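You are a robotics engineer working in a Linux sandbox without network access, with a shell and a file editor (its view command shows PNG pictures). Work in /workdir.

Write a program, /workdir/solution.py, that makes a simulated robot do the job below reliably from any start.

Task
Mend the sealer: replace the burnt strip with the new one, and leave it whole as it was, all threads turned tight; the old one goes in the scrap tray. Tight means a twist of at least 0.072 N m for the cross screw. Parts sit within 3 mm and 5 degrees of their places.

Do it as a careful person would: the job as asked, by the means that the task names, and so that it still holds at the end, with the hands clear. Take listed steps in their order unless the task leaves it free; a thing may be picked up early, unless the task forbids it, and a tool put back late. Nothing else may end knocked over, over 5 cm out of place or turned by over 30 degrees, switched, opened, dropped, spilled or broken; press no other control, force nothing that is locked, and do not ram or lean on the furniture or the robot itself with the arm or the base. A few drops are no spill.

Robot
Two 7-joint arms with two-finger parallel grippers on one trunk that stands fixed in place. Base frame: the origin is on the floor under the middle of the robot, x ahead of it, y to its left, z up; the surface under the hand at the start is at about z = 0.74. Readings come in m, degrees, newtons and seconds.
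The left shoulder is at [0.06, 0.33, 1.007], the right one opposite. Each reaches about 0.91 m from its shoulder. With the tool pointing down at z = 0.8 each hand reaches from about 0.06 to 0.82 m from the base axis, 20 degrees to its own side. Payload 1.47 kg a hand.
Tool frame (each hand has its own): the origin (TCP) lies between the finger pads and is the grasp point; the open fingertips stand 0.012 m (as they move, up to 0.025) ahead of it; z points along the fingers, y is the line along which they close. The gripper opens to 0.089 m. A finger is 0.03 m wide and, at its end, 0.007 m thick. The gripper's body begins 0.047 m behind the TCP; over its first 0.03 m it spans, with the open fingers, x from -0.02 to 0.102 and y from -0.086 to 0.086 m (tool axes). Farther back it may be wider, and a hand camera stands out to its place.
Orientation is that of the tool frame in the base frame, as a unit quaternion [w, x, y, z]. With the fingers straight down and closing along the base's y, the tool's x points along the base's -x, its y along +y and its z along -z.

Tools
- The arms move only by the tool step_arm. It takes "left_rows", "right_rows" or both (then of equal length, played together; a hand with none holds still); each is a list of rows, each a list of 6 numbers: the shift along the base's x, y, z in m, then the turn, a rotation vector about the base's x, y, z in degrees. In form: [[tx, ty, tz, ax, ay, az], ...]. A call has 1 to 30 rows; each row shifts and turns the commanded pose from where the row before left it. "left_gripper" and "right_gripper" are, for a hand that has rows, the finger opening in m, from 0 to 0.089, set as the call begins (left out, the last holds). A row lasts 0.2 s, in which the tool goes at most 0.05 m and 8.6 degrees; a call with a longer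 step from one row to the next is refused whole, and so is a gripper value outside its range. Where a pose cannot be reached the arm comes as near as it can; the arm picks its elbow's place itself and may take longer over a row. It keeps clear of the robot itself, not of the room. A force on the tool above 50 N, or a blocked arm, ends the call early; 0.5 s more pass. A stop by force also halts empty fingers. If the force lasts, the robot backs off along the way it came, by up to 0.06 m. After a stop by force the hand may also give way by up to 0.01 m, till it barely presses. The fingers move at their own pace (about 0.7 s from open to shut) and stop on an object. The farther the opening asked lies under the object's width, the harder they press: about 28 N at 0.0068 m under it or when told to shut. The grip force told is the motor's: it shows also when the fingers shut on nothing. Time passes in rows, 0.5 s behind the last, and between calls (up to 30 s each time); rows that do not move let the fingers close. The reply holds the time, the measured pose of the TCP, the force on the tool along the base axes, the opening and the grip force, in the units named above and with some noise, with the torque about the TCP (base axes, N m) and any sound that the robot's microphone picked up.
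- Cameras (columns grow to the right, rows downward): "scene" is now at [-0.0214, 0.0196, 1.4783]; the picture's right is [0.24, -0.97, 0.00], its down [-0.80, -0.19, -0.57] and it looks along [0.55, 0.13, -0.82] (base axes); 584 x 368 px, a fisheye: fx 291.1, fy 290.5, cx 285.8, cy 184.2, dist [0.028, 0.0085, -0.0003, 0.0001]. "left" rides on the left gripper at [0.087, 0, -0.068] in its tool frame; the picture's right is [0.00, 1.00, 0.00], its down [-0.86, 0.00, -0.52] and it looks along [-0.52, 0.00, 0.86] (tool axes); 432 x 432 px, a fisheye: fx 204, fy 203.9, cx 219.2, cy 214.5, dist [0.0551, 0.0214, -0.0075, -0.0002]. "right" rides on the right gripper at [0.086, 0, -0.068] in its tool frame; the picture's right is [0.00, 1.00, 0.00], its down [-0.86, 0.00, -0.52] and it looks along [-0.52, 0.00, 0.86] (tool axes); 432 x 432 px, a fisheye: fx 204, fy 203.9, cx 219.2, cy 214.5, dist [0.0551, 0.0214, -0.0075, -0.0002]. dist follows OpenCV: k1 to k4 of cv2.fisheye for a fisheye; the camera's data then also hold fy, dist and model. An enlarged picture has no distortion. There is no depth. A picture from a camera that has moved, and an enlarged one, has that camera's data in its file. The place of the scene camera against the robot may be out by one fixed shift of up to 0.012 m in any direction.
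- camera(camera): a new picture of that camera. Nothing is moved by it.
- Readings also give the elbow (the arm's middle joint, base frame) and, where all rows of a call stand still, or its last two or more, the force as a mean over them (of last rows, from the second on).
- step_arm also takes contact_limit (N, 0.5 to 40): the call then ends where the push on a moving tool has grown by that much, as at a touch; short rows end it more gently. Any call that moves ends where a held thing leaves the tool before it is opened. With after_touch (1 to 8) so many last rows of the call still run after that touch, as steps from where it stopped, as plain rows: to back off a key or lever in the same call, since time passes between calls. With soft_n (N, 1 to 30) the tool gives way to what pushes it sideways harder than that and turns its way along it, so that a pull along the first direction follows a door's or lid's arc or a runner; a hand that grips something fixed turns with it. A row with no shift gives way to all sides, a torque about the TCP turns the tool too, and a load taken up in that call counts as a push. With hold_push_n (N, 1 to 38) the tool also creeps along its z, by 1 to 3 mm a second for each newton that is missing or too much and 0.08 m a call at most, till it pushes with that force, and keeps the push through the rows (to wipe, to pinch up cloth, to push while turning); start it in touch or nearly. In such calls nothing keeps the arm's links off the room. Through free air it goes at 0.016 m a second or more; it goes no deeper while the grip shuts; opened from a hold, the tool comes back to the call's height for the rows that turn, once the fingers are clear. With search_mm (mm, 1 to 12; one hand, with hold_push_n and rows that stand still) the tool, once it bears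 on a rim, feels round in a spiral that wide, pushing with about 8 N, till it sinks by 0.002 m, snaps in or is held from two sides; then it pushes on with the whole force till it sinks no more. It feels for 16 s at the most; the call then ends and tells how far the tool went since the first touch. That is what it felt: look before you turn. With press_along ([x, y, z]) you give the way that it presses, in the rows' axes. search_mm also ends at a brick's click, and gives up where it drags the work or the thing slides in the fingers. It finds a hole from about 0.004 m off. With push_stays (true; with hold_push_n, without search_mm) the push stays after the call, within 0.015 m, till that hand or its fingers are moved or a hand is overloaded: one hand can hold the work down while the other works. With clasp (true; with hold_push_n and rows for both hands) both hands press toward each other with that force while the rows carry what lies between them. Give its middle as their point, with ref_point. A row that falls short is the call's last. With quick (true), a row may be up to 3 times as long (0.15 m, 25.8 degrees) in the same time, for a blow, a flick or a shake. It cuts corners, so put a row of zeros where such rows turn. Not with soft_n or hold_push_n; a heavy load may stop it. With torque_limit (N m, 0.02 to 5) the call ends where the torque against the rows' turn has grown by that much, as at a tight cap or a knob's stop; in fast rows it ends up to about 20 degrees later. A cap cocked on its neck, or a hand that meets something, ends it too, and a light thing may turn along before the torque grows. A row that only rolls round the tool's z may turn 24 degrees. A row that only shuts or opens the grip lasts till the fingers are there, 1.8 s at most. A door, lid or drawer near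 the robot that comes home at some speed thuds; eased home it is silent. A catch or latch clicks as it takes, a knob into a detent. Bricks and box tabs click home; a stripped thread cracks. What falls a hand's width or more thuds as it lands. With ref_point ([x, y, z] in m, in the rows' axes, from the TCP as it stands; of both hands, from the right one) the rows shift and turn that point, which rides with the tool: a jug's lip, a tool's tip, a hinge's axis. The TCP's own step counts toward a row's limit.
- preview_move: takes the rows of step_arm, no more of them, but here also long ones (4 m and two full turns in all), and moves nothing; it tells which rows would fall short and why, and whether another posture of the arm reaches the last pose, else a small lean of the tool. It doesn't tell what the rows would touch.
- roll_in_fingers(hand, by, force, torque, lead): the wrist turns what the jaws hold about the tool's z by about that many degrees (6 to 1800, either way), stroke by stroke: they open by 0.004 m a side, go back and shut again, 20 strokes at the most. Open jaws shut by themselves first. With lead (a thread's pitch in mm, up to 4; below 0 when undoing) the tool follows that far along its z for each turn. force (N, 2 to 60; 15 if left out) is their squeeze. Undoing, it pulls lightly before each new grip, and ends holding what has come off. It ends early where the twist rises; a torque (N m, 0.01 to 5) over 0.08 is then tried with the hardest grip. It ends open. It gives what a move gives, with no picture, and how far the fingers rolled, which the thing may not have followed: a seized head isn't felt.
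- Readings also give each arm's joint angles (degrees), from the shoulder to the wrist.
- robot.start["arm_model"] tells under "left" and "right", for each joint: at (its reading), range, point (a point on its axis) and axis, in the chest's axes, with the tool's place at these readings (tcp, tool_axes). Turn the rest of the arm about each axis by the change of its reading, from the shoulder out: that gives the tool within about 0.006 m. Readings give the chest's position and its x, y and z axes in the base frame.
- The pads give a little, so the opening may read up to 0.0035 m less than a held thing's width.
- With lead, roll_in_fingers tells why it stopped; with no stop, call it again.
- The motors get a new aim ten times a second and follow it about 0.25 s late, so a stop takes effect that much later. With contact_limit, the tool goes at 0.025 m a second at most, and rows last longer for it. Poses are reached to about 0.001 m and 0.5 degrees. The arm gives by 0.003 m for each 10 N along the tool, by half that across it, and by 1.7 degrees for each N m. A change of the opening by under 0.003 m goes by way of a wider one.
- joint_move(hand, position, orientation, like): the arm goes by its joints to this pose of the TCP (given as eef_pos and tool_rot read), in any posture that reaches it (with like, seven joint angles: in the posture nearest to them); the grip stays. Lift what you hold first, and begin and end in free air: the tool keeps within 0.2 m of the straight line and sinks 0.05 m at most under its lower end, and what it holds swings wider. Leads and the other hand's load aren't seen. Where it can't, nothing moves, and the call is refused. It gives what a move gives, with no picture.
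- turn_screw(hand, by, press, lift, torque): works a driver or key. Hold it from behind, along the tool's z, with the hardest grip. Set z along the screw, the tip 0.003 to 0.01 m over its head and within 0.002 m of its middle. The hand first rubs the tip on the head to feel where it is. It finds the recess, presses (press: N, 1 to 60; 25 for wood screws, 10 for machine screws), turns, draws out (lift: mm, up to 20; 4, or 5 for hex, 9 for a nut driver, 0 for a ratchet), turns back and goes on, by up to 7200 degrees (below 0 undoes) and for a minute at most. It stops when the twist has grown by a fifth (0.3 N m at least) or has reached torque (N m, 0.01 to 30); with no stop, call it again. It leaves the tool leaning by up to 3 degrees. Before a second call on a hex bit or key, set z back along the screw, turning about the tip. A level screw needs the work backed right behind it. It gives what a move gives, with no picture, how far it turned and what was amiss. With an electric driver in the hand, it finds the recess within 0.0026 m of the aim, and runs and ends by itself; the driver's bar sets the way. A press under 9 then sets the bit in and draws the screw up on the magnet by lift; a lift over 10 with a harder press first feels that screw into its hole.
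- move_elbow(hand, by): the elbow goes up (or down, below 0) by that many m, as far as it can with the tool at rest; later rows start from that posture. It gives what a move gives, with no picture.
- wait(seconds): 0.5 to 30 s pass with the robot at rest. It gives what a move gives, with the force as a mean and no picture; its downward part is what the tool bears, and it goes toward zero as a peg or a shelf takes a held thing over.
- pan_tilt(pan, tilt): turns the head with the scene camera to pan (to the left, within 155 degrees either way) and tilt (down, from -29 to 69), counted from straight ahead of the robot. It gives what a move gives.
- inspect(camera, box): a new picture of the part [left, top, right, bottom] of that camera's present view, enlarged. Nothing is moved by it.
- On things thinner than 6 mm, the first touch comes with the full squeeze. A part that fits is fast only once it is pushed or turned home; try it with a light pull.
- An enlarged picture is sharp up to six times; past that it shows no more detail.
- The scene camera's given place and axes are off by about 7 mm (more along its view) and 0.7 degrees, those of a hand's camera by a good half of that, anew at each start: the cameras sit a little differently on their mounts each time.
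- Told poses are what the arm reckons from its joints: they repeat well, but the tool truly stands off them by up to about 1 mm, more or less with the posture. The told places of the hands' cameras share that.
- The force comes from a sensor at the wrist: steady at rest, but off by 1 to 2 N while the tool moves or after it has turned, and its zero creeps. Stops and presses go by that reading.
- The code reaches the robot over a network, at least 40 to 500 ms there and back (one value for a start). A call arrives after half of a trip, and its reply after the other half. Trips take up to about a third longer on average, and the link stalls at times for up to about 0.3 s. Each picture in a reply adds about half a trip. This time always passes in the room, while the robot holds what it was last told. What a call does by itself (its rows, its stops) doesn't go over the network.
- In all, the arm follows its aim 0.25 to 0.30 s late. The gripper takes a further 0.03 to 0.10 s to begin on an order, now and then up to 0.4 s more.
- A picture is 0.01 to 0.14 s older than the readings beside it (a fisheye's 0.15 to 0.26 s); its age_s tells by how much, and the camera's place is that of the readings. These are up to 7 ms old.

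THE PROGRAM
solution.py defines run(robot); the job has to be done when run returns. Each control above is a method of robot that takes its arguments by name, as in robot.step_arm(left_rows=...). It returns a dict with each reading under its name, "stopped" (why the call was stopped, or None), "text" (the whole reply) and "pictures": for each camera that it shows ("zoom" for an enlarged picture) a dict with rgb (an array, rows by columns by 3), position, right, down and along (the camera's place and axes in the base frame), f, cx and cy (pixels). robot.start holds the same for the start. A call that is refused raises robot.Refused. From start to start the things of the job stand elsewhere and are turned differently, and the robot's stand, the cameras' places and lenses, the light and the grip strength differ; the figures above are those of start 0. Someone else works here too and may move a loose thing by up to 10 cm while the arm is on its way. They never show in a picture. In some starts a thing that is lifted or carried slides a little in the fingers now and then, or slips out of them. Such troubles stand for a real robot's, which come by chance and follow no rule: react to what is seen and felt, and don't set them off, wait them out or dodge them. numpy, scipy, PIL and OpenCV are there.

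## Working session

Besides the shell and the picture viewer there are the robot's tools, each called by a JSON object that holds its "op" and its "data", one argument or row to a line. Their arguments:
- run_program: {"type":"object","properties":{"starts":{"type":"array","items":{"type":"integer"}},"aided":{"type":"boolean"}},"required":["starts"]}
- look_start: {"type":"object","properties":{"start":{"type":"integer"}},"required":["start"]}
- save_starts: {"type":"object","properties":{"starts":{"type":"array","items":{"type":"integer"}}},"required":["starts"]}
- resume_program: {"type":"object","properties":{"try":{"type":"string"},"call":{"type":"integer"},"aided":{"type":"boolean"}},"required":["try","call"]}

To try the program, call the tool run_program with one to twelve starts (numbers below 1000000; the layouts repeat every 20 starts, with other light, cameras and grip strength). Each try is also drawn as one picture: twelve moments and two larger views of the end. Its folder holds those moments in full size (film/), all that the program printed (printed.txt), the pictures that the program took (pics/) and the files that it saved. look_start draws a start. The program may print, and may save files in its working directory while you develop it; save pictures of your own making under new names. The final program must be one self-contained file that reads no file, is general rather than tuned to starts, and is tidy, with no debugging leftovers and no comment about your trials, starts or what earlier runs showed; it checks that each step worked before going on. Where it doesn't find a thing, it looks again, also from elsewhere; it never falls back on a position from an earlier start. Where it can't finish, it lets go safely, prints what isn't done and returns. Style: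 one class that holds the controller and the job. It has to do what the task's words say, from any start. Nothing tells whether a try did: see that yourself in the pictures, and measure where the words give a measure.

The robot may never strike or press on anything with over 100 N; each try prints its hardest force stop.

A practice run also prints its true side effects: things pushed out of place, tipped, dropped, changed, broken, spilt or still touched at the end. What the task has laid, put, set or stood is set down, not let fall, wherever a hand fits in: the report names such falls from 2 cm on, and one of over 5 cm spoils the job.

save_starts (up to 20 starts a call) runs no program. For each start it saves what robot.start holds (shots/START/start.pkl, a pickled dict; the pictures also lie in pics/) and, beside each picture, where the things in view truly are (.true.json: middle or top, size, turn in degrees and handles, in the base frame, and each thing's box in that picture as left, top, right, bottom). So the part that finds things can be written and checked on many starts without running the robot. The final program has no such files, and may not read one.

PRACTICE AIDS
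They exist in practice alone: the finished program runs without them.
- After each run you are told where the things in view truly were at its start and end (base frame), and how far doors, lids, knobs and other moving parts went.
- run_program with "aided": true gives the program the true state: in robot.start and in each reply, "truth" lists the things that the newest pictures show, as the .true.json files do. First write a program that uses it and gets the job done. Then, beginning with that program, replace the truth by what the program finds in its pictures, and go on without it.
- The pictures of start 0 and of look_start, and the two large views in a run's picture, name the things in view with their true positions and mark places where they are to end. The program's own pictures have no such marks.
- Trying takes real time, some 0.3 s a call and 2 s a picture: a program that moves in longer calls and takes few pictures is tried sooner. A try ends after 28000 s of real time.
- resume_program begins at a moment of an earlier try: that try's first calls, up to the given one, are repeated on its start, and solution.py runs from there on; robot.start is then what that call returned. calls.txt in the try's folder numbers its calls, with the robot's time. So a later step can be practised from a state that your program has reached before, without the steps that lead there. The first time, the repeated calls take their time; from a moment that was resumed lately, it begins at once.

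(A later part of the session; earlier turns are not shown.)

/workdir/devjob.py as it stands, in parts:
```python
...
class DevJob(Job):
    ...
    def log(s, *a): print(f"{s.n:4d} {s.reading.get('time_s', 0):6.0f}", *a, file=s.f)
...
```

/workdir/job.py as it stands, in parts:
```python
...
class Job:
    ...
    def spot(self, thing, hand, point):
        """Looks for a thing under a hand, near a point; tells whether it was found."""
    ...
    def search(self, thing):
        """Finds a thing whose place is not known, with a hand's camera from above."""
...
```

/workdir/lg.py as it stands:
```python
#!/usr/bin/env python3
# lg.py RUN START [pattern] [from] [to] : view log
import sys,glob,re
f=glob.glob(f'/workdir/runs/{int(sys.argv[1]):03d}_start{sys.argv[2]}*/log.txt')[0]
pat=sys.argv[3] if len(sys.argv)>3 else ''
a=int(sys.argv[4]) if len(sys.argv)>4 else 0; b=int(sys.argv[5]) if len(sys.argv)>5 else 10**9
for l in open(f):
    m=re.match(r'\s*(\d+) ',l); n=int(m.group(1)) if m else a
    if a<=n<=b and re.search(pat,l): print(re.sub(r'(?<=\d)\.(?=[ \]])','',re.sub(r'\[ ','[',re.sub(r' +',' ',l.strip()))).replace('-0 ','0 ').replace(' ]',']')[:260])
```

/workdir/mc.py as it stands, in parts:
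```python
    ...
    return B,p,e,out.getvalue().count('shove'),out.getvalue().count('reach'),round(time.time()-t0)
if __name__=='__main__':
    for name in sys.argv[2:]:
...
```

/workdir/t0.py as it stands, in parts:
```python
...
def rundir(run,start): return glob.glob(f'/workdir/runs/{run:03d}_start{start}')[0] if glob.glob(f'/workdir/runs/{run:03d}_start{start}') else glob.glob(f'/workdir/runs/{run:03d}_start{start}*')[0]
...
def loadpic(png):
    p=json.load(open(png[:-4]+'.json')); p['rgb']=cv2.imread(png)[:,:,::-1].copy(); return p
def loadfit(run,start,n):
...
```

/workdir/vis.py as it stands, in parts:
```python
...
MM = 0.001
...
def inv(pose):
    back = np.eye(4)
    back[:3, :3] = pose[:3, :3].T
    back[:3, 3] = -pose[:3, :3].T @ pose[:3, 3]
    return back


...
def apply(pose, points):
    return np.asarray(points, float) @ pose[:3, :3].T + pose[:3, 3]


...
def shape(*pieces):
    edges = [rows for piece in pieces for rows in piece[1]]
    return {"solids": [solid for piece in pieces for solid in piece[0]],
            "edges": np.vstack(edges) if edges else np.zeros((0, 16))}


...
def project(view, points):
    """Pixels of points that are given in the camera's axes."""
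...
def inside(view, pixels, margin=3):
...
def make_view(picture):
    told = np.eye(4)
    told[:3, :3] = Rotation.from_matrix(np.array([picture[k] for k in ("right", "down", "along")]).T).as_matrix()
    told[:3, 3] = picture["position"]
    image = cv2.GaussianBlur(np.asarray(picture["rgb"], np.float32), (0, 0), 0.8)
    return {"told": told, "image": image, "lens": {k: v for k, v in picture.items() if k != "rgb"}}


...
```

```bash
cd /workdir && cat t0.py; cat cp.py; ./lg.py 037 180 . 615 633 | cut -c1-150;  ./lg.py 037 190 . 556 584 | cut -c1-150; grep -n "inspect\|camera" runs/037_start190/calls.txt | sed -n 1,3p; ls runs/037_start190/pics | tail -3
```

```text
import sys,time,pickle
from types import SimpleNamespace
from functools import partial
exec(open('/workdir/vis.py').read()+open('/workdir/parts.py').read())
src=open('/workdir/devjob.py').read(); exec(src[src.index('def overlay'):src.index('class DevJob')])
np.set_printoptions(precision=2,suppress=True,linewidth=200)
import glob
import json,os
_IDX={}
def rundir(run,start): return glob.glob(f'/workdir/runs/{run:03d}_start{start}')[0] if glob.glob(f'/workdir/runs/{run:03d}_start{start}') else glob.glob(f'/workdir/runs/{run:03d}_start{start}*')[0]
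def _key(l): return tuple(np.round(np.r_[l['position'],l['along'],l['f'],l['cx'],l.get('age_s',0)],4))
def loadpic(png):
    p=json.load(open(png[:-4]+'.json')); p['rgb']=cv2.imread(png)[:,:,::-1].copy(); return p
def loadfit(run,start,n):
    R=rundir(run,start)
    if R not in _IDX:
        fs=sorted(glob.glob(R+'/pics/*.json')); _IDX[R]=(fs,np.array([_key(json.load(open(f))) for f in fs]))
    d=pickle.load(open(f'{R}/fits/{n}.pkl','rb')); fs,K=_IDX[R]
    for v in d['views']:
        f=fs[np.abs((K-_key(v['lens']))*(1e3,1e3,1e3,1e3,1e3,1e3,.1,.1,100)).sum(1).argmin()]; v['file']=f[:-5]+'.png'
        v['image']=make_view(loadpic(v['file']))['image']
    d['covers']=[[(f,inv(v['pose'])@p,.0003) for f,p in v['hands']]+[(KINDS[k].form,inv(v['pose'])@p,-.0003) for k,p in d['things'].items() if k in KINDS] for v in d['views']]
    return d
def fitlist(run,start,name):
    import re
    return [(int(m.group(1)),m.group(2)=='H',float(m.group(3))) for l in open(rundir(run,start)+'/log.txt') for m in [re.search(r'fit(\d+) '+name+r' (H?) *([\d.]+)',l)] if m]
def refit(d,doubt=None,span='same',pose=None):
    pose=d['pose'] if pose is None else pose
    by,m=best_nudge([(v,KINDS[d['name']].form,inv(v['pose'])@pose,c) for v,c in zip(d['views'],d['covers'])],d['doubt'] if doubt is None else doubt,d['span'] if isinstance(span,str) else span)
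    return pose@by,m
def show(items,out='/tmp/o.png',cols=4):
    a=[overlay(v,KINDS[d['name']].form,inv(v['pose'])@p,c) for d,p in items for v,c in zip(d['views'],d['covers'])]
    a=[i for i,n in a if n>2]; c=min(cols,len(a)); a+=[a[0]*0]*(-len(a)%c)
    cv2.imwrite(out,np.vstack([np.hstack(a[k:k+c]) for k in range(0,len(a),c)]))
def big(v,form,seen,covers,size=520,at=None,mm=50):
    W=v['image'].shape[0]; o=np.zeros(2); w=W
    if at is not None:
        p=apply(seen,np.multiply(at,MM)); c=project(v,p); w=v['lens']['f']*mm*MM/np.linalg.norm(p); o=c-w/2
    k=size/w
    im=cv2.warpAffine(np.ascontiguousarray(v['image'][:,:,::-1]).astype(np.uint8),np.array([[k,0,-o[0]*k],[0,k,-o[1]*k]]),(size,size),flags=cv2.INTER_CUBIC)
    pts,px,n,sc,sl=expected_edges(v,form,seen,covers)
    if len(pts):
        off,cl=find_edges(v,px,n,np.maximum(np.maximum(0.4,3*sl)*sc,1.9))
        for u,f,c,s in zip(px,off,cl,sc*sl):
            cv2.circle(im,tuple(int(round(x*4)) for x in (u-o)*k),5,(0,255,0) if c>.3 and abs(f)<2*np.hypot(.4,s) else (255,0,255),-1,cv2.LINE_AA,2)
    return im
def closeups(items,at,mm,cols=3,size=500):
    ims=[]
    for d in items:
        form=KINDS[d['name']].form; pose=refit(d,span=None,pose=d['result'])[0]
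        def merit(vc):
            p=apply(inv(vc[0]['pose'])@pose,np.multiply(at,MM)); return vc[0]['lens']['f']/np.linalg.norm(p)*inside(vc[0],project(vc[0],p))*(p[2]>0)
        v,c=max(zip(d['views'],d['covers']),key=merit); ims.append(big(v,form,inv(v['pose'])@pose,c,size,at,mm))
    c=min(cols,len(ims)); ims+=[ims[0]*0]*(-len(ims)%c)
    cv2.imwrite('/tmp/o.png',np.vstack([np.hstack(ims[k:k+c]) for k in range(0,len(ims),c)]))

def callpics(run,start):
    R=rundir(run,start); fs=sorted((f for f in glob.glob(R+'/pics/*.png') if not os.path.basename(f).startswith('000')),key=lambda f:int(os.path.basename(f).split('_')[0]))
    cs=[int(l.split()[0]) for l in open(R+'/calls.txt') if l.split()[-1] in ('camera','inspect')]
    return dict(zip(cs[::-1],fs[::-1]))
#!/usr/bin/env python3
# cp.py RUN START call... : montage of the pictures taken at (or just before) these calls
import sys
from t0 import *
run,start=int(sys.argv[1]),sys.argv[2]
ims=[]
for a in sys.argv[3:]:
    if ':' in a: start,a=a.split(':')
    P=callpics(run,start); n=max(k for k in P if k<=int(a)); im=cv2.resize(cv2.imread(P[n]),(450,450),interpolation=cv2.INTER_CUBIC); cv2.putText(im,f'{start}:{n}',(3,16),0,.6,(0,0,255),2); ims.append(im)
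c=min(4,len(ims)); ims+=[ims[0]*0]*(-len(ims)%c)
cv2.imwrite('/tmp/o.png',np.vstack([np.hstack(ims[k:k+c]) for k in range(0,len(ims),c)]))
/workdir/runs/037_start180
615 1599 SLIP right screw induced [-31.99 -202.34 45.03 0.24 0.16 -0.08]
615 1599 step_ r 1 [365.7 -178.6 883.1] [-0.1 0.1 -91] F [0.2, -0.3, 0.6] w 0.0
615 1599 TROUBLE the right screw slipped out of the fingers
616 1600 step_ l 1 [329.9 499.8 1050.1] [-0.1 -0.1 89.9] F [0.0, -0.1, 0.0] w 59.1
617 1601 step_ r 4 [365 -172.5 992.1] [0.3 0.1 -90] F [0.1, 0.2, -0.2] w 0.0
618 1603 step_ r 1 [365.3 -172.5 992.1] [0.1 0 -90] F [0.4, -0.4, 0.2] w 69.9
620 1604 fit104 right screw 0.22 moved [-0.22 1.67 0 0 0 0.06] at [2.05 -116.53 8 0 0 0.01]
621 1604 fit105 right screw 0.28 moved [0.69 -0.45 0 0 0 0.03] at [-55.01 -261.26 -46 0 0 0.03]
626 1604 fit106 right screw 0.19 moved [-4.11 0.81 4.17 0 4.61 -0.9] at [-44.61 -88.25 4.5 -78.95 3.24 -3.93]
626 1604 fit107 right screw 0.22 moved [-0.17 0.69 3.54 0 0.21 -0.04] at [-43.35 -89.53 4.5 -77.79 -16.38 19.87]
626 1604 fit108 right screw 0.22 moved [-0.9 -0.48 -2.45 0 6.9 -1.34] at [-41.48 -95.83 4.5 -75.38 -28.16 34.16]
626 1604 fit109 right screw 0.20 moved [1.36 -1.66 -8.51 0 8.88 -1.73] at [-34.68 -95.96 4.5 -70.39 -43.09 52.28]
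626 1604 fit110 right screw 0.13 moved [-0.19 -1.95 -10.01 0 6.51 -1.26] at [-33.32 -94.93 4.5 -61.37 -60.7 73.64]
626 1604 fit111 right screw 0.28 moved [5.39 -1.85 -9.54 0 6.84 -1.33] at [-37.38 -87.47 4.5 -50.27 -75.99 92.18]
626 1604 fit112 right screw 0.24 moved [0.03 0.19 0.97 0 -4.96 0.97] at [-42.87 -98.7 4.5 -27.09 -97.88 118.74]
626 1604 fit113 right screw 0.16 moved [1.4 0.83 4.29 0 -5.84 1.14] at [-43.4 -102.42 4.5 -5.89 -111.46 135.21]
626 1604 fit114 right screw 0.29 moved [-0.16 0.03 0.14 0 -0.49 0.1] at [-39.69 -98.54 4.5 -11.84 108.1 -131.14]
626 1604 fit115 right screw 0.27 moved [-2.83 -0.22 -1.13 0 7.53 -1.46] at [-37.12 -95.34 4.5 -25.08 99.38 -120.55]
626 1604 fit116 right screw 0.24 moved [-6.14 -1.27 -6.55 0 -6.88 1.34] at [-40.61 -88.35 4.5 -50.29 75.97 -92.15]
626 1604 fit117 right screw 0.20 moved [-6.39 -1.44 -7.41 0 -5.29 1.03] at [-44.35 -88.67 4.5 -60.86 61.52 -74.63]
626 1604 fit118 right screw 0.20 moved [-0.48 -1.24 -6.38 0 6.98 -1.36] at [-43.97 -96.13 4.5 -65.27 53.92 -65.41]
626 1604 fit119 right screw 0.30 moved [5.03 0.36 1.87 0 4.93 -0.96] at [-33.49 -95.95 4.5 -72.91 36.37 -44.12]
626 1604 fit120 right screw 0.27 moved [2.42 0.02 0.11 0 5.97 -1.16] at [-37.02 -93.64 4.5 -77.06 20.7 -25.11]
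626 1604 fit121 right screw 0.29 moved [5.24 -11.7 0 0 0 15.34] at [-35.26 -83.8 4 178.39 -24.03 0]
626 1604 fit122 right screw 0.30 moved [0.56 0.67 0 0 0 -0.09] at [-39.94 -94.83 12 0 0 -0.09]
627 1604 fit123 right screw 0.24 moved [-6.61 -3.13 -16.12 0 -5.28 1.03] at [-209.11 -358.42 -69.5 -78.94 -3.71 4.5]
627 1604 fit124 right screw 0.26 moved [-3.78 -0.28 -1.43 0 -5.05 0.98] at [-206.58 -345.13 -69.5 -77.18 -20.06 24.33]
627 1604 fit125 right screw 0.29 moved [-7.16 0.66 3.39 0 12.65 -2.46] at [-212.09 -346 -69.5 -76.35 -24.15 29.3]
627 1604 fit126 right screw 0.16 moved [-0.47 -0.07 -0.35 0 0.31 -0.06] at [-205.16 -344.63 -69.5 -67.78 -48.96 59.39]
627 1604 fit127 right screw 0.10 moved [14.4 -1.47 -7.58 0 0.16 -0.03] at [-199.31 -330.19 -69.5 -58.63 -64.93 78.77]
627 1604 fit128 right screw 0.13 moved [0.02 0.11 0.57 0 -0.55 0.11] at [-205.61 -346.78 -69.5 -46.08 -80.72 97.92]
627 1604 fit129 right screw 0.23 moved [-7.78 2.43 12.51 0 -5.4 1.05] at [-205.45 -362.31 -69.5 -26.75 -98.14 119.05]
627 1604 fit130 right screw 0.27 moved [9.25 -2.5 -12.87 0 -6.52 1.27] at [-209.45 -333.19 -69.5 -5.23 -111.82 135.65]
627 1604 fit131 right screw 0.28 moved [-1.95 0.06 0.32 0 1.79 -0.35] at [-199.9 -347.85 -69.5 -9.74 109.32 -132.62]
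627 1604 fit132 right screw 0.29 moved [13.59 1.36 6.97 0 10.79 -2.1] at [-207.56 -361.16 -69.5 -22.46 101.25 -122.83]
627 1604 fit133 right screw 0.09 moved [-1.3 0.06 0.31 0 0.45 -0.09] at [-198.98 -345.53 -69.5 -46.14 80.66 -97.85]
627 1604 fit134 right screw 0.27 moved [-3.82 -2.03 -10.47 0 -5.99 1.16] at [-209.72 -340.4 -69.5 -61.16 61.04 -74.05]
627 1604 fit135 right screw 0.25 moved [-0.99 -2.03 -10.43 0 -6.97 1.35] at [-210.06 -346.42 -69.5 -69.84 44.41 -53.87]
627 1604 fit136 right screw 0.22 moved [1.5 -2.85 -14.65 0 5.65 -1.1] at [-210.36 -354.1 -69.5 -72.74 36.87 -44.73]
627 1604 fit137 right screw 0.23 moved [0.1 -0.04 -0.22 0 -0.57 0.11] at [-201.28 -342.51 -69.5 -77.82 16.13 -19.57]
627 1604 fit138 right screw 0.23 moved [-5.27 -2.34 0 0 0 0] at [-207.77 -342.66 -70 180 0 0]
627 1604 fit139 right screw 0.20 moved [0.92 -7.57 0 0 0 -15.28] at [-201.58 -352.57 -62 0 0 -15.28]
628 1604 fit140 right screw 0.27 moved [-4.1 -0.95 -4.86 0 -6.57 1.28] at [-212.6 -85.95 -69.5 -78.9 -4.61 5.6]
628 1604 fit141 right screw 0.20 moved [-9.57 -0.29 -1.49 0 6.85 -1.33] at [-217.84 -86.54 -69.5 -78.38 -11.73 14.23]
628 1604 fit142 right screw 0.24 moved [1.55 0.17 0.88 0 -6.49 1.26] at [-210.36 -80.24 -69.5 -72.54 -37.45 45.43]
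628 1604 fit143 right screw 0.12 moved [-0.05 0.08 0.4 0 -0.37 0.07] at [-211.75 -82.99 -69.5 -67.56 -49.43 59.96]
628 1604 fit144 right screw 0.09 moved [-3.28 -1.48 -7.6 0 6.45 -1.25] at [-203.44 -86.77 -69.5 -61.35 -60.74 73.68]
628 1604 fit145 right screw 0.09 moved [0.27 -0.02 -0.11 0 -0.26 0.05] at [-211.14 -85.21 -69.5 -46.25 -80.54 97.7]
628 1604 fit146 right screw 0.24 moved [0.59 0.07 0.34 0 -0.25 0.05] at [-210.95 -86.36 -69.5 -30.66 -95.09 115.35]
628 1604 fit147 right screw 0.31 moved [3.4 -0.47 -2.44 0 -6.12 1.19] at [-211.93 -83.8 -69.5 -5.62 -111.61 135.39]
628 1604 fit148 right screw 0.30 moved [1.19 0.02 0.1 0 -1.62 0.32] at [-209.02 -87.28 -69.5 -12.87 107.49 -130.39]
628 1604 fit149 right screw 0.26 moved [4.25 -0.94 -4.83 0 7.14 -1.39] at [-213.06 -84.94 -69.5 -25.39 99.15 -120.28]
628 1604 fit150 right screw 0.26 moved [0.8 0.75 3.86 0 5.64 -1.1] at [-202.9 -88.15 -69.5 -43.01 83.94 -101.83]
628 1604 fit151 right screw 0.24 moved [3.54 -1.46 -7.49 0 10.89 -2.12] at [-213.48 -87.03 -69.5 -53.34 72.21 -87.59]
628 1604 fit152 right screw 0.26 moved [-1.73 -1.48 -7.61 0 5.88 -1.14] at [-213.56 -83.83 -69.5 -65.67 53.17 -64.5]
628 1604 fit153 right screw 0.22 moved [-0.44 -0.04 -0.23 0 0.11 -0.02] at [-206.74 -81.82 -69.5 -74 33.03 -40.07]
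628 1604 fit154 right screw 0.17 moved [0.25 0.06 0.33 0 0.9 -0.17] at [-206.91 -81.05 -69.5 -77.67 17.16 -20.81]
628 1604 fit155 right screw 0.23 moved [-3.48 -2.82 0 0 0 15.28] at [-211.98 -81.18 -70 178.4 -23.93 0]
628 1604 fit156 right screw 0.34 moved [4.25 -7.44 0 0 0 -0.01] at [-204.25 -91.44 -62 0 0 -0.01]
629 1604 fit157 right screw 0.00 moved [5.68 0.33 -35.18 -0.23 -12.66 -0.11] at [7.95 -117.88 -27.18 -0.23 -12.66 -0.15]
630 1604 fit158 right screw 0.11 moved [-9.04 -11.22 -12.34 -12.8 8.61 0.82] at [-64.74 -272.04 -58.34 -12.8 8.61 0.82]
631 1604 fit159 right screw 0.09 moved [-3.89 -8.93 9.42 -0.31 1.74 -0.03] at [-44.72 -83.6 1.07 -79.3 1.44 -1.23]
631 1604 fit160 right screw 0.15 moved [0.17 0.02 0.12 0.07 -0.34 0] at [-41.95 -91.23 -9.5 -77.65 -16.79 20.3]
631 1604 fit161 right screw 0.31 moved [-1.49 5.49 -13.44 18.32 -0.45 -0.07] at [-34.82 -102.24 -8.45 -56.81 -25.75 43.56]
631 1604 fit162 right screw 0.15 moved [8.28 -15.25 -7.22 -18.41 -0.21 0.04] at [-31.26 -89.88 19.09 -82.93 -60.45 53.14]
631 1604 fit163 right screw 0.13 moved [-3.66 -9.45 -5.26 -17.96 0.75 -0.13] at [-36.15 -98.82 13.77 -71.52 -78.51 69.39]
631 1604 fit164 right screw 0.39 moved [7.46 15.18 -12.93 -18.02 -0.33 0.06] at [-38.32 -85.74 -11.87 -55.9 -97.39 86.18]
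631 1604 fit165 right screw 0.26 moved [-7.98 -6.03 5.75 0.05 -0.52 0] at [-39.94 -96.66 -47.96 -35.76 -79.4 129.62]
631 1604 fit166 right screw 0.20 moved [-1.04 0.45 -0.26 0.22 -0.45 0.03] at [-40.41 -97.13 -10 -10.9 -108.33 131.91]
631 1604 fit167 right screw 0.20 moved [-0.85 0.14 0.47 0.06 0.45 0.01] at [-39.28 -97.38 -9.55 -10.88 108.5 -131.75]
631 1604 fit168 right screw 0.37 moved [-3.49 -8.96 -0.25 18.45 1.65 0.28] at [-37.4 -92.94 -0.75 -22.31 75.01 -127.8]
631 1604 fit169 right screw 0.23 moved [-6.76 -0.2 -3.72 9.26 -0.49 -0.17] at [-37.69 -89.39 4.98 -41.74 71.08 -102.32]
631 1604 fit170 right screw 0.23 moved [0.65 0 -1.46 -0.24 0.14 0] at [-39.34 -93.76 -9.72 -69.9 55.26 -89.71]
631 1604 fit171 right screw 0.20 moved [1 -3.82 -7.11 -0.18 0.34 0.01] at [-45 -99.99 -9.63 -38.85 61.82 -40.7]
631 1604 fit172 right screw 0.27 moved [-8.63 5.49 13.37 18.18 0.31 0.05] at [-33.85 -76.48 -17.34 -71.88 19.92 -47.9]
631 1604 fit173 right screw 0.35 moved [4.68 7.06 -3.51 17.76 1.2 0.2] at [-36.27 -94.04 -20.28 -44.38 16.51 -19.71]
631 1604 fit174 right screw 0.48 moved [1.47 7.83 3.05 9.27 3.13 0.04] at [-40.59 -97.04 -64.05 -170.66 0.06 -4.67]
631 1604 fit175 right screw 0.22 moved [0.99 0.14 -0.33 0.02 0.76 0.06] at [-39.85 -94 -2.33 0.02 0.76 0.06]
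632 1604 fit176 right screw 0.26 moved [-10.82 11.22 -5.99 -0.28 -0.29 0] at [-206.87 -337.03 -69.66 -79.28 -0.24 0.2]
632 1604 fit177 right screw 0.24 moved [-4.31 2.92 2.77 -27.62 -0.39 0.02] at [-202.53 -332.3 -59.84 -104.8 -22.61 16.91]
632 1604 fit178 right screw 0.15 moved [-13.58 -0.22 -2.41 -17.89 -0.63 0.11] at [-205.57 -345.98 -57.74 -90.45 -40.79 36.29]
632 1604 fit179 right screw 0.17 moved [-0.09 0.04 -0.37 0.08 -0.71 0] at [-198.59 -335.55 -57.61 -67.3 -49.67 60.14]
632 1604 fit180 right screw 0.13 moved [-2.06 -3.07 -7.73 10.09 0.41 0.04] at [-190.68 -337.79 -55.97 -51.57 -56.68 82.82]
632 1604 fit181 right screw 0.08 moved [-0.05 -0.47 0.46 -0.11 -0.2 0] at [-198.93 -338 -56.95 -46.31 -80.61 97.57]
632 1604 fit182 right screw 0.19 moved [-0.38 0.25 -0.28 -0.02 -0.08 0] at [-197.36 -338.75 -57.8 -30.78 -95 115.2]
632 1604 fit183 right screw 0.28 moved [5.56 5.42 5.72 -18.43 1.84 -0.29] at [-203.49 -344.57 -61.73 -15.27 -127.78 112.16]
632 1604 fit184 right screw 0.20 moved [2.74 -3.38 2.18 18.37 -1.02 -0.16] at [-197.79 -341.25 -53.77 -10.26 85.14 -145.77]
632 1604 fit185 right screw 0.18 moved [2.35 -10.16 -13.8 -0.17 -0.4 0] at [-206.9 -329.74 -53.16 -31.28 94.89 -114.81]
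632 1604 fit186 right screw 0.16 moved [-0.23 0.4 0.66 0.11 0.02 0] at [-194.32 -340.12 -60.76 -46.33 80.28 -97.57]
632 1604 fit187 right screw 0.18 moved [0.02 0.6 0.33 0.22 -0.19 0] at [-194.24 -338.85 -61.03 -58.51 64.72 -78.86]
632 1604 fit188 right screw 0.25 moved [-12.06 -7.83 0 -0.42 -0.7 0] at [-199.95 -326.52 -52.81 -68.34 48.88 -59.05]
632 1604 fit189 right screw 0.14 moved [1.38 -11.19 -2.84 9.05 0.58 0.02] at [-198.16 -340.77 -50.06 -65.43 29.68 -42.13]
632 1604 fit190 right screw 0.15 moved [-0.39 -0.79 -0.22 -0.36 1.45 0.02] at [-195.34 -333.72 -56.77 -77.91 17.82 -21]
632 1604 fit191 right screw 0.08 moved [0.23 0.77 -0.27 -0.12 0.68 0.01] at [-197.43 -339.23 -60.73 179.87 -0.01 1.07]
< truncated lines 167-230 >
...2.25 -58 180 -0.02 0]
570 1330 fit146 right screw 0.16 moved [1.72 -10.59 0 0 0 -0.01] at [29.72 -258.59 -50 0 0 -0.01]
571 1330 fit147 right screw 0.10 moved [1.93 0.2 1.05 0 -5.63 1.09] at [41.64 -240.48 -57.5 -63.37 -57.35 69.57]
572 1330 fit148 right screw 0.21 moved [1.14 -0.05 -0.26 0 -1.61 0.31] at [29.14 -260.27 -57.5 -78.99 -1.13 1.37]
572 1330 fit149 right screw 0.09 moved [-8.91 -2.07 -10.63 0 6.79 -1.32] at [23.04 -273.78 -57.5 -78.37 -11.77 14.28]
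572 1330 fit150 right screw 0.09 moved [-0.4 0.22 1.11 0 5.72 -1.11] at [24.66 -260.53 -57.5 -75.16 -28.99 35.16]
572 1330 fit151 right screw 0.49 moved [15.04 -2.51 -12.89 0 -6.35 1.23] at [42.28 -251.83 -57.5 -65.5 -53.49 64.89]
572 1330 fit152 right screw 0.12 moved [5.87 -0.77 -3.97 0 -6.32 1.23] at [28.42 -257.05 -57.5 -55.61 -69.21 83.96]
572 1330 fit153 right screw 0.08 moved [-4.46 0.41 2.08 0 -0.31 0.06] at [25.79 -269.42 -57.5 -46.22 -80.57 97.74]
572 1330 fit154 right screw 0.08 moved [3.61 0.02 0.12 0 5.97 -1.16] at [23.24 -263.4 -57.5 -35.13 -91.34 110.8]
572 1330 fit155 right screw 0.10 moved [-3.8 0.03 0.15 0 -0.3 0.06] at [31.06 -266.87 -57.5 -11.11 -108.53 131.66]
572 1330 fit156 right screw 0.17 moved [0.76 2.11 10.87 0 4.95 -0.96] at [30.18 -276.93 -57.5 -6.75 111 -134.65]
572 1330 fit157 right screw 0.13 moved [-3.2 -0.63 -3.26 0 7.26 -1.41] at [30.4 -260.86 -57.5 -25.3 99.22 -120.36]
572 1330 fit158 right screw 0.23 moved [7.35 2 10.28 0 -5.69 1.11] at [35.99 -276.1 -57.5 -49.64 76.73 -93.08]
572 1330 fit159 right screw 0.15 moved [-10.26 1.05 5.4 0 0 0] at [37.53 -253.69 -57.5 -58.56 65.04 -78.9]
572 1330 fit160 right screw 0.20 moved [13.43 0.64 3.29 0 -0.53 0.1] at [38.19 -273.81 -57.5 -67.85 48.81 -59.21]
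572 1330 fit161 right screw 0.20 moved [-2.65 2.09 10.75 0 -0.1 0.02] at [36.6 -251.7 -57.5 -74.04 32.89 -39.9]
572 1330 fit162 right screw 0.18 moved [13.51 1.02 5.23 0 5.82 -1.13] at [43.73 -260.88 -57.5 -77.07 20.6 -24.99]
572 1330 fit163 right screw 0.17 moved [3.07 3.81 0 0 0 0.01] at [31.07 -266.81 -58 180 -0.01 0]
572 1330 fit164 right screw 0.11 moved [1.27 7.98 0 0 0 0] at [29.27 -255.02 -50 0 0 0]
573 1330 fit165 right screw 0.12 moved [-10.56 2.24 11.51 0 -5.75 1.12] at [28.68 -259.83 -57.5 -63.35 -57.38 69.61]
574 1330 fit166 right screw 0.41 moved [13.74 0.82 4.2 0 -5.58 1.09] at [3.24 -146.72 4.5 -78.93 -3.92 4.76]
574 1330 fit167 right screw 0.87 moved [12.43 -0.41 -2.11 0 -13.5 2.62] at [0.51 -148.17 4.5 -75.93 -25.96 31.5]
574 1330 fit168 right screw 0.34 moved [6.41 -0.91 -4.71 0 -7.79 1.51] at [-4.88 -150.44 4.5 -72.22 -38.35 46.52]
574 1330 fit169 right screw 0.40 moved [0.6 -0.13 -0.68 0 0.47 -0.09] at [-12.51 -152.72 4.5 -67.83 -48.85 59.26]
574 1330 fit170 right screw 0.20 moved [-6 0.3 1.54 0 2.93 -0.57] at [-14.42 -160.44 4.5 -59.85 -63.09 76.53]
574 1330 fit171 right screw 0.32 moved [-1 -2.1 -10.81 0 6.33 -1.23] at [-3.06 -150.86 4.5 -49.98 -76.32 92.58]
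574 1330 fit172 right screw 0.27 moved [-2.24 -1.02 -5.26 0 0.69 -0.13] at [-7.3 -153.41 4.5 -31.36 -94.52 114.67]
574 1330 fit173 right screw 0.37 moved [2.79 1.16 5.98 0 -9.58 1.86] at [-15.12 -162.31 4.5 -2.22 -113.39 137.55]
574 1330 fit174 right screw 0.39 moved [5.94 0.81 4.16 0 10.65 -2.07] at [-14.81 -162.31 4.5 -1.15 113.92 -138.2]
574 1330 fit175 right screw 0.24 moved [-7.52 0.92 4.71 0 -0.28 0.06] at [0.17 -155.89 4.5 -31.06 94.77 -114.96]
574 1330 fit176 right screw 0.55 moved [-10.48 2 10.28 0 0.66 -0.13] at [6.4 -151.66 4.5 -46.02 80.79 -98.01]
574 1330 fit177 right screw 0.30 moved [-0.31 0.31 1.6 0 0.05 -0.01] at [-5.86 -154.17 4.5 -58.54 65.07 -78.94]
574 1330 fit178 right screw 0.32 moved [-0.68 0.37 1.91 0 -0.75 0.15] at [-6.01 -151.82 4.5 -67.92 48.66 -59.03]
574 1330 fit179 right screw 0.34 moved [0.85 0.34 1.74 0 10.99 -2.14] at [-6.39 -151.43 4.5 -71.4 40.56 -49.2]
574 1330 fit180 right screw 0.41 moved [11.12 -0.03 -0.16 0 10.96 -2.13] at [0.81 -155.93 4.5 -76.34 24.19 -29.35]
574 1330 fit181 right screw 0.44 moved [8.58 -0.83 0 0 0 0.01] at [-1.92 -153.17 4 180 -0.01 0]
574 1330 fit182 right screw 0.53 moved [15.1 5.24 0 0 0 -0.08] at [4.6 -148.76 12 0 0 -0.08]
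575 1330 fit183 right screw 0.82 moved [-0.1 0.02 0.08 0 -0.3 0.06] at [0.38 -148.17 4.5 -75.88 -26.17 31.75]
576 1330 fit184 right screw 0.28 moved [-3.98 -0.14 -0.74 0 0.48 -0.09] at [-212.48 -222.75 -69.5 -79 0.33 -0.4]
576 1330 fit185 right screw 0.20 moved [4.17 2.02 10.39 0 -6.33 1.23] at [-210.21 -210.89 -69.5 -77.01 -20.96 25.43]
576 1330 fit186 right screw 0.17 moved [0.68 0.06 0.32 0 -0.1 0.02] at [-210.51 -222.27 -69.5 -74 -33.03 40.06]
576 1330 fit187 right screw 0.12 moved [0.59 -0.05 -0.24 0 0.46 -0.09] at [-210.93 -223.59 -69.5 -67.83 -48.86 59.27]
576 1330 fit188 right screw 0.09 moved [-0.87 -1.31 -6.76 0 -0.06 0.01] at [-204.54 -225.45 -69.5 -58.53 -65.08 78.95]
576 1330 fit189 right screw 0.13 moved [0.27 0.06 0.3 0 -1.03 0.2] at [-211.5 -226.42 -69.5 -45.8 -81.03 98.3]
576 1330 fit190 right screw 0.24 moved [0.65 -0.01 -0.03 0 0.45 -0.09] at [-210.77 -227.02 -69.5 -31.18 -94.67 114.84]
576 1330 fit191 right screw 0.25 moved [5.56 -0.61 -3.12 0 -6.16 1.2] at [-213.9 -223.67 -69.5 -5.58 -111.63 135.42]
576 1330 fit192 right screw 0.13 moved [10.32 -1.26 -6.46 0 0.1 -0.02] at [-219.34 -223.64 -69.5 -11.3 108.42 -131.53]
576 1330 fit193 right screw 0.13 moved [1.06 -0.14 -0.7 0 0.52 -0.1] at [-208.02 -227.47 -69.5 -30.46 95.25 -115.55]
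576 1330 fit194 right screw 0.14 moved [-7.96 0.01 0.07 0 -6.1 1.19] at [-201.86 -219.64 -69.5 -49.86 76.47 -92.76]
576 1330 fit195 right screw 0.22 moved [-0.7 0.16 0.84 0 0.47 -0.09] at [-204.59 -224.7 -69.5 -58.35 65.35 -79.28]
576 1330 fit196 right screw 0.13 moved [0.49 -0.02 -0.09 0 -0.5 0.1] at [-205.58 -224.57 -69.5 -67.84 48.83 -59.24]
576 1330 fit197 right screw 0.32 moved [0.69 -2.62 -13.46 0 7.51 -1.46] at [-216 -232.68 -69.5 -72.29 38.16 -46.29]
576 1330 fit198 right screw 0.16 moved [1.93 0.85 4.38 0 -6.14 1.19] at [-203.7 -218.96 -69.5 -78.33 12.22 -14.83]
576 1330 fit199 right screw 0.24 moved [0.58 -0.51 0 0 0 0] at [-207.92 -224.49 -70 180 0 0]
576 1330 fit200 right screw 0.26 moved [1.54 -2.02 0 0 0 -15.27] at [-206.96 -227.02 -62 0 0 -15.27]
577 1330 fit201 right screw 0.23 moved [-2.48 2.13 10.98 0 0.27 -0.05] at [-210.98 -372.81 -69.5 -79 0.19 -0.23]
577 1330 fit202 right screw 0.18 moved [-2.88 -0.48 -2.49 0 -4.82 0.94] at [-211.32 -387.75 -69.5 -77.2 -19.91 24.15]
577 1330 fit203 right screw 0.18 moved [-5.88 -2.74 -14.09 0 -6.37 1.24] at [-204 -398.96 -69.5 -72.57 -37.37 45.33]
577 1330 fit204 right screw 0.18 moved [-14.44 -2.02 -10.38 0 6.6 -1.28] at [-205.76 -403.07 -69.5 -69.73 -44.66 54.17]
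577 1330 fit205 right screw 0.05 moved [-6.31 -1.24 -6.4 0 -6.14 1.19] at [-204.34 -392.91 -69.5 -55.7 -69.09 83.82]
577 1330 fit206 right screw 0.10 moved [-0.84 0.19 0.98 0 -1.32 0.26] at [-211.54 -389.73 -69.5 -45.63 -81.21 98.52]
577 1330 fit207 right screw 0.26 moved [7.01 -1.01 -5.2 0 0.67 -0.13] at [-212.83 -381.02 -69.5 -31.34 -94.54 114.68]
577 1330 fit208 right screw 0.23 moved [-0.95 -0.05 -0.23 0 -0.05 0.01] at [-208.14 -389.9 -69.5 -11.35 -108.39 131.49]
577 1330 fit209 right screw 0.23 moved [-1.67 3.81 19.58 0 -0.84 0.16] at [-202.09 -409.1 -69.5 -12.16 107.91 -130.91]
577 1330 fit210 right screw 0.18 moved [-0.83 2.96 15.21 0 -5.5 1.07] at [-196.95 -401.48 -69.5 -34.81 91.63 -111.15]
577 1330 fit211 right screw 0.16 moved [9.18 2.86 14.72 0 4.27 -0.83] at [-197.51 -403.95 -69.5 -43.85 83.08 -100.78]
577 1330 fit212 right screw 0.28 moved [15.46 2.17 11.15 0 12.79 -2.49] at [-195.83 -403.88 -69.5 -52.36 73.44 -89.09]
577 1330 fit213 right screw 0.11 moved [0.79 0.02 0.13 0 0.38 -0.07] at [-205.28 -386.78 -69.5 -67.55 49.43 -59.97]
577 1330 fit214 right screw 0.22 moved [-7.35 -0.86 -4.4 0 -0.37 0.07] at [-214.52 -382.53 -69.5 -74.1 32.7 -39.67]
577 1330 fit215 right screw 0.13 moved [-0.04 -0.04 -0.2 0 -0.12 0.02] at [-207.41 -384.43 -69.5 -77.78 16.45 -19.95]
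577 1330 fit216 right screw 0.22 moved [-4.62 -12.43 0 0 0 0] at [-213.12 -374.57 -70 180 0 0]
577 1330 fit217 right screw 0.17 moved [1.76 8.36 0 0 0 0] at [-206.74 -378.64 -62 0 0 0]
578 1330 fit218 right screw 0.00 moved [5.8 2.15 -28.9 1.01 -13.13 -0.24] at [6.17 -116.42 -20.9 1 -13.13 -0.29]
579 1330 fit219 right screw 0.18 moved [-7.64 -9.77 -7.34 -10.92 9.72 0.63] at [-67.84 -269.62 -53.34 -10.92 9.72 0.63]
580 1330 fit220 right screw 0.23 moved [6.66 13.45 -12.26 27.57 0.17 0.07] at [-37.34 -210.97 -73.04 -51.43 0.18 -0.05]
580 1330 fit221 right screw 0.20 moved [0.6 0.24 -0.38 -0.09 0.76 0] at [-44.53 -201.82 -57.81 -77.96 -15.92 19.53]
580 1330 fit222 right screw 0.34 moved [4.23 -5.57 0.86 8.98 -0.37 0.22] at [-43.24 -199.49 -51.87 -65.64 -29.4 42.17]
580 1330 fit223 right screw 0.60 moved [-1.45 5.32 -5.66 27.93 3.96 0.66] at [-42.98 -206.35 -63.8 -46.02 -28.77 64.87]
580 1330 fit224 right screw 0.48 moved [2.85 -15.24 0.9 -28.2 0.64 -0.01] at [-45.26 -201.76 -42.36 -78.53 -86.3 63.58]
580 1330 fit225 right screw 0.43 moved [2.29 -5.74 -2.45 -28.32 0.92 -0.05] at [-44.71 -202.27 -52.33 -62 -105.6 77.6]
580 1330 fit226 right screw 0.28 moved [-0.29 -0.18 -0.06 -0.13 0.32 0] at [-45.47 -207.02 -57.34 -31.19 -94.89 114.89]
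580 1330 fit227 right screw 0.45 moved [0.51 -4.72 0 -0.02 0.86 -0.01] at [-44.93 -206.44 -52.87 -12.34 -107.98 130.98]
580 1330 fit228 right screw 0.24 moved [-2.04 0.75 -7.75 18.26 -0.51 -0.08] at [-42.93 -199.71 -59.71 -9.64 85.47 -145.93]
580 1330 fit229 right screw 0.18 moved [0.44 -0.12 -0.33 -0.07 -0.94 0] at [-42.8 -206.9 -57.45 -31.74 94.46 -114.56]
580 1330 fit230 right screw 0.20 moved [-0.49 -0.02 -0.27 -0.56 -0.46 -0.02] at [-41.39 -205.44 -57.54 -47.07 80.6 -96.91]
580 1330 fit231 right screw 0.39 moved [-0.73 -7.32 4.44 -9.75 -0.23 -0.03] at [-38 -204.39 -49.46 -65.62 72.52 -74.18]
580 1330 fit232 right screw 0.60 moved [3.66 7.65 -0.73 27.68 2.65 0.68] at [-39.31 -206.83 -65.15 -42.71 34.38 -68.03]
580 1330 fit233 right screw 0.44 moved [10.13 25.16 -9.16 27.72 2.1 0.34] at [-38.11 -212.82 -83.94 -47.43 23.24 -45.77]
580 1330 fit234 right screw 0.31 moved [8.37 19.95 -10.43 27.9 -0.07 -0.04] at [-37.75 -211.04 -79.07 -50.34 10.62 -22.36]
580 1330 fit235 right screw 0.65 moved [6.16 -4.75 -20.58 -9.63 1.86 -0.59] at [-37.82 -200.45 -40.42 170.35 0.87 2.77]
580 1330 fit236 right screw 0.61 moved [7.1 -4.68 -22.76 -9.51 -0.74 -0.01] at [-36.87 -209.89 -75.76 -9.51 -0.74 -0.01]
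581 1330 fit237 right screw 0.67 moved [-0.16 -0.23 0.41 -0.05 0.96 0.03] at [-39.18 -206.64 -64.71 -42.2 35.21 -68.4]
582 1330 fit238 right screw 0.09 moved [-1.28 -16.96 7.37 27.91 2.23 0.32] at [26.72 -268 -39.45 -51.08 1.96 -1.2]
582 1330 fit239 right screw 0.12 moved [0.43 0.05 0.28 -0.03 0.56 0] at [27.06 -271.83 -57.49 -77.87 -16.07 19.66]
582 1330 fit240 right screw 0.18 moved [-5.52 -4.35 -12.04 8.84 0.08 0.18] at [31.48 -285.56 -55.53 -65.89 -29.13 41.81]
582 1330 fit241 right screw 0.12 moved [3.48 -15.55 7.77 17.58 -0.66 -0.11] at [18.9 -263.77 -28.75 -52.48 -38.92 64.95]
582 1330 fit242 right screw 0.05 moved [9.77 -9.02 -13.11 -18.24 0.44 -0.07] at [38.51 -264.08 -51.15 -71.57 -78.95 69.49]
582 1330 fit243 right screw 0.09 moved [-8.86 7.71 -13.55 9.52 0.18 0.01] at [37.19 -272.7 -55.66 -41.23 -71.05 102.53]
582 1330 fit244 right screw 0.08 moved [0.86 0.45 0.15 -0.05 0.13 0] at [24.68 -275.72 -54.92 -30.98 -94.92 115.05]
582 1330 fit245 right screw 0.06 moved [-4.97 2.23 3.73 -9.44 -0.01 0.04] at [31.39 -282.97 -58.98 -12.56 -119.24 122.55]
582 1330 fit246 right screw 0.17 moved [0.17 -7.9 3.42 -18.29 0.17 -0.06] at [28.85 -279.78 -49.1 -13.41 128.88 -113.46]
582 1330 fit247 right screw 0.16 moved [0.1 -9.34 -0.02 -18.33 -0.66 0.1] at [27.18 -273.25 -42.33 -37.58 113.68 -99.95]
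582 1330 fit248 right screw 0.24 moved [-15.31 -13.55 -4.98 -18.4 -0.56 0.09] at [29.61 -255.34 -36.15 -56.63 97.1 -85.24]
582 1330 fit249 right screw 0.25 moved [-6.62 12.75 5.65 9.21 -0.4 0] at [38.17 -264.44 -60.12 -34.53 71.25 -66.8]
582 1330 fit250 right screw 0.32 moved [-5.21 10.01 9.73 17.56 1.02 0.19] at [37.98 -261.41 -56.47 -52.3 39.25 -65.12]
582 1330 fit251 right screw 0.12 moved [-11.13 5.61 9.32 18.33 -0.28 -0.05] at [28.21 -253.71 -52.23 -57.04 25.11 -43.18]
582 1330 fit252 right screw 0.15 moved [7.25 -10.72 13.26 0.13 -0.51 0] at [40.31 -265.18 -44.45 -77.71 16.08 -19.72]
582 1330 fit253 right screw 0.12 moved [-0.81 -16.81 -18.92 27.81 2.31 0.38] at [27.91 -259.57 -42.08 -152.16 0.51 -3.13]
582 1330 fit254 right screw 0.13 moved [-4.21 17.09 21.42 28.04 -2.05 -0.47] at [24.51 -259.29 -31.58 28.04 -2.05 -0.47]
583 1330 fit255 right screw 0.32 moved [-10.88 15.98 5.76 -0.3 1.39 0.01] at [-219.38 -213.3 -84.09 -79.3 1.17 -0.95]
583 1330 fit256 right screw 0.25 moved [-0.69 -0.39 -0.21 0.05 0.21 0.01] at [-210.23 -222.79 -69.16 -77.74 -16.34 19.92]
583 1330 fit257 right screw 0.26 moved [15.35 -12.17 8.71 -27.74 0.35 -0.14] at [-205.08 -207.42 -55.89 -99.67 -44.14 32.62]
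583 1330 fit258 right screw 0.14 moved [13.68 11.24 0.61 18.39 -0.3 -0.05] at [-203.68 -206.74 -68.42 -51.97 -38.13 64.97]
583 1330 fit259 right screw 0.07 moved [12.63 3.54 -7.02 -0.3 -0.29 0] at [-200.56 -208.63 -62.32 -58.6 -65.49 78.95]
583 1330 fit260 right screw 0.15 moved [0.16 -0.06 0.66 -0.38 -1.86 0] at [-207.18 -224.48 -60.48 -42.5 -85.68 94.19]
583 1330 fit261 right screw 0.28 moved [-0.42 1.64 4 -9.37 0.34 0.04] at [-212.41 -231.11 -70.34 -34.45 -104.75 107.81]
583 1330 fit262 right screw 0.09 moved [-1.61 0.61 0.23 0.01 -0.16 0.01] at [-207.62 -228.6 -70.06 -11.22 -108.44 131.56]
583 1330 fit263 right screw 0.17 moved [15.86 -12.97 -13.91 -8.95 0 -0.09] at [-226.74 -215.46 -59.43 -12.56 118.71 -123.06]
583 1330 fit264 right screw 0.17 moved [0.08 -0.34 -0.22 0.04 -0.35 0] at [-206.96 -227.24 -69.21 -31.15 94.69 -114.99]
583 1330 fit265 right screw 0.14 moved [-0.14 0.33 0.41 -0.2 -0.62 0] at [-205.43 -226.61 -69.74 -46.98 80.14 -97]
583 1330 fit266 right screw 0.22 moved [-0.6 0.46 0.54 -0.1 -1.07 0] at [-204.84 -224.78 -69.85 -59.25 64.33 -78.15]
583 1330 fit267 right screw 0.20 moved [0.33 0.17 -0.15 0.21 -0.34 0.01] at [-205.65 -224.42 -69.69 -67.65 48.78 -59.48]
583 1330 fit268 right screw 0.19 moved [-0.62 -0.16 0.17 -0.22 -0.17 0] at [-206.58 -222.44 -69.31 -74.28 32.9 -39.82]
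583 1330 fit269 right screw 0.14 moved [-0.47 -0.49 -0.07 0.08 -0.45 0.01] at [-207.78 -222.22 -69.04 -77.75 16.15 -19.75]
583 1330 fit270 right screw 0.33 moved [-10.85 -13.06 11.59 -19.18 -1.5 0.2] at [-219.35 -211.94 -81.59 160.81 -0.29 -2.12]
583 1330 fit271 right screw 0.22 moved [-5.57 13.99 -13.21 -18.67 -3.71 0.59] at [-214.07 -211.01 -75.21 -18.67 -3.71 0.59]
583 1330 SPOT right screw right False
583 1330 truth cross screw [-38 -203 -54] yaw -107.0 tilt 0 z [-62 -46]
584 1394 step_ r 11 [330.4 -501.3 1049.7] [0.1 0 -90] F [0.2, 0.5, -0.1] w 70.0
5:5 9.2 s camera
6:6 9.4 s inspect
7:7 9.6 s inspect
695_zoom.png
696_zoom.json
696_zoom.png
```

```bash
cd /workdir && cat > ds.py <<'EOF'
# dropped screw test cases: the views of the first spot() after the drop
from t0 import *
import re
CASES={180:(-24,-177,-54,'tip'),184:(-63,-273,-54,'head'),185:(-32,-189,-54,'tip'),188:(-16,-156,8,'tip'),189:(-58,-231,-59,'lying'),190:(-38,-203,-54,'tip'),183:(-3,-124,11,'tip')}
def case(start,run=37):
    R=rundir(run,start); L=open(R+'/log.txt').read().split('\n')
    k=next(i for i,l in enumerate(L) if 'SLIP right screw' in l)
    n=next(int(m.group(1)) for l in L[k:] for m in [re.search(r'fit(\d+) right screw',l)] if m)
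    d=loadfit(run,start,n); v0=d['views'][0]; fs=sorted(glob.glob(R+'/pics/*.png'),key=lambda f:int(os.path.basename(f).split('_')[0])); i=fs.index(v0['file'])
    views=[]
    for f in fs[i:i+12]:
        v=make_view(loadpic(f))
        if np.abs(v['told'][:3,3]-v0['told'][:3,3]).max()>0.002: break
        v['pose']=v0['pose']@inv(v0['told'])@v['told']; v['hands']=v0['hands']; v['file']=f; views.append(v)
    return d,views
if __name__=='__main__':
    ims=[]
    for s,(x,y,z,how) in CASES.items():
        d,views=case(s); B=d['things']['body']; p=B[:3,3]+np.array([x,y,z])*MM
        print(s,[(round(v['lens']['f']),v['image'].shape[0]) for v in views],(v0:=views[0])['pose'][:3,3]-p)
        wide=[v for v in views if 300<v['lens']['f']<900 and inside(v,project(v,apply(inv(v['pose']),p)),20)]
        v=wide[0] if wide else views[0]
        im=np.ascontiguousarray(v['image'][:,:,::-1]).astype(np.uint8); c=project(v,apply(inv(v['pose']),p)); cv2.circle(im,tuple(int(t) for t in c),30,(0,0,255),1); cv2.putText(im,str(s),(3,16),0,.6,(0,0,255),2)
        ims.append(cv2.resize(im,(450,450)))
    ims+=[ims[0]*0]*(-len(ims)%4); cv2.imwrite('/tmp/o.png',np.vstack([np.hstack(ims[k:k+4]) for k in range(0,len(ims),4)]))
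EOF
python3 ds.py
```

```text
180 [(1062, 432), (1428, 432), (676, 432), (457, 432), (682, 432), (458, 432), (972, 432), (1217, 432), (738, 432), (1062, 432), (1428, 432), (972, 432)] [-0.01  0.06  0.3 ]
184 [(1321, 432), (1323, 432), (710, 432), (499, 432), (713, 432), (497, 432), (1229, 432), (1263, 432), (1179, 432), (1121, 432), (1248, 432), (1270, 432)] [-0.    0.08  0.31]
185 [(1052, 432), (1430, 432), (705, 432), (489, 432), (705, 432), (490, 432), (1389, 432), (1374, 432), (1397, 432), (1405, 432), (1209, 432), (1183, 432)] [-0.01  0.07  0.31]
188 [(1203, 432), (1430, 432), (689, 432), (471, 432), (691, 432), (473, 432), (1252, 432), (1270, 432), (1240, 432), (1244, 432), (1252, 432), (1268, 432)] [-0.01  0.06  0.24]
189 [(818, 432), (1389, 432), (1376, 432), (696, 432), (475, 432), (698, 432), (478, 432), (1004, 432), (955, 432), (1333, 432), (1307, 432), (1326, 432)] [0.   0.07 0.31]
190 [(989, 432), (1419, 432), (704, 432), (486, 432), (706, 432), (491, 432), (1326, 432), (1323, 432), (1371, 432), (1338, 432), (1350, 432), (1316, 432)] [-0.01  0.07  0.3 ]
183 [(1336, 432), (1356, 432)] [-0.01  0.07  0.24]
```

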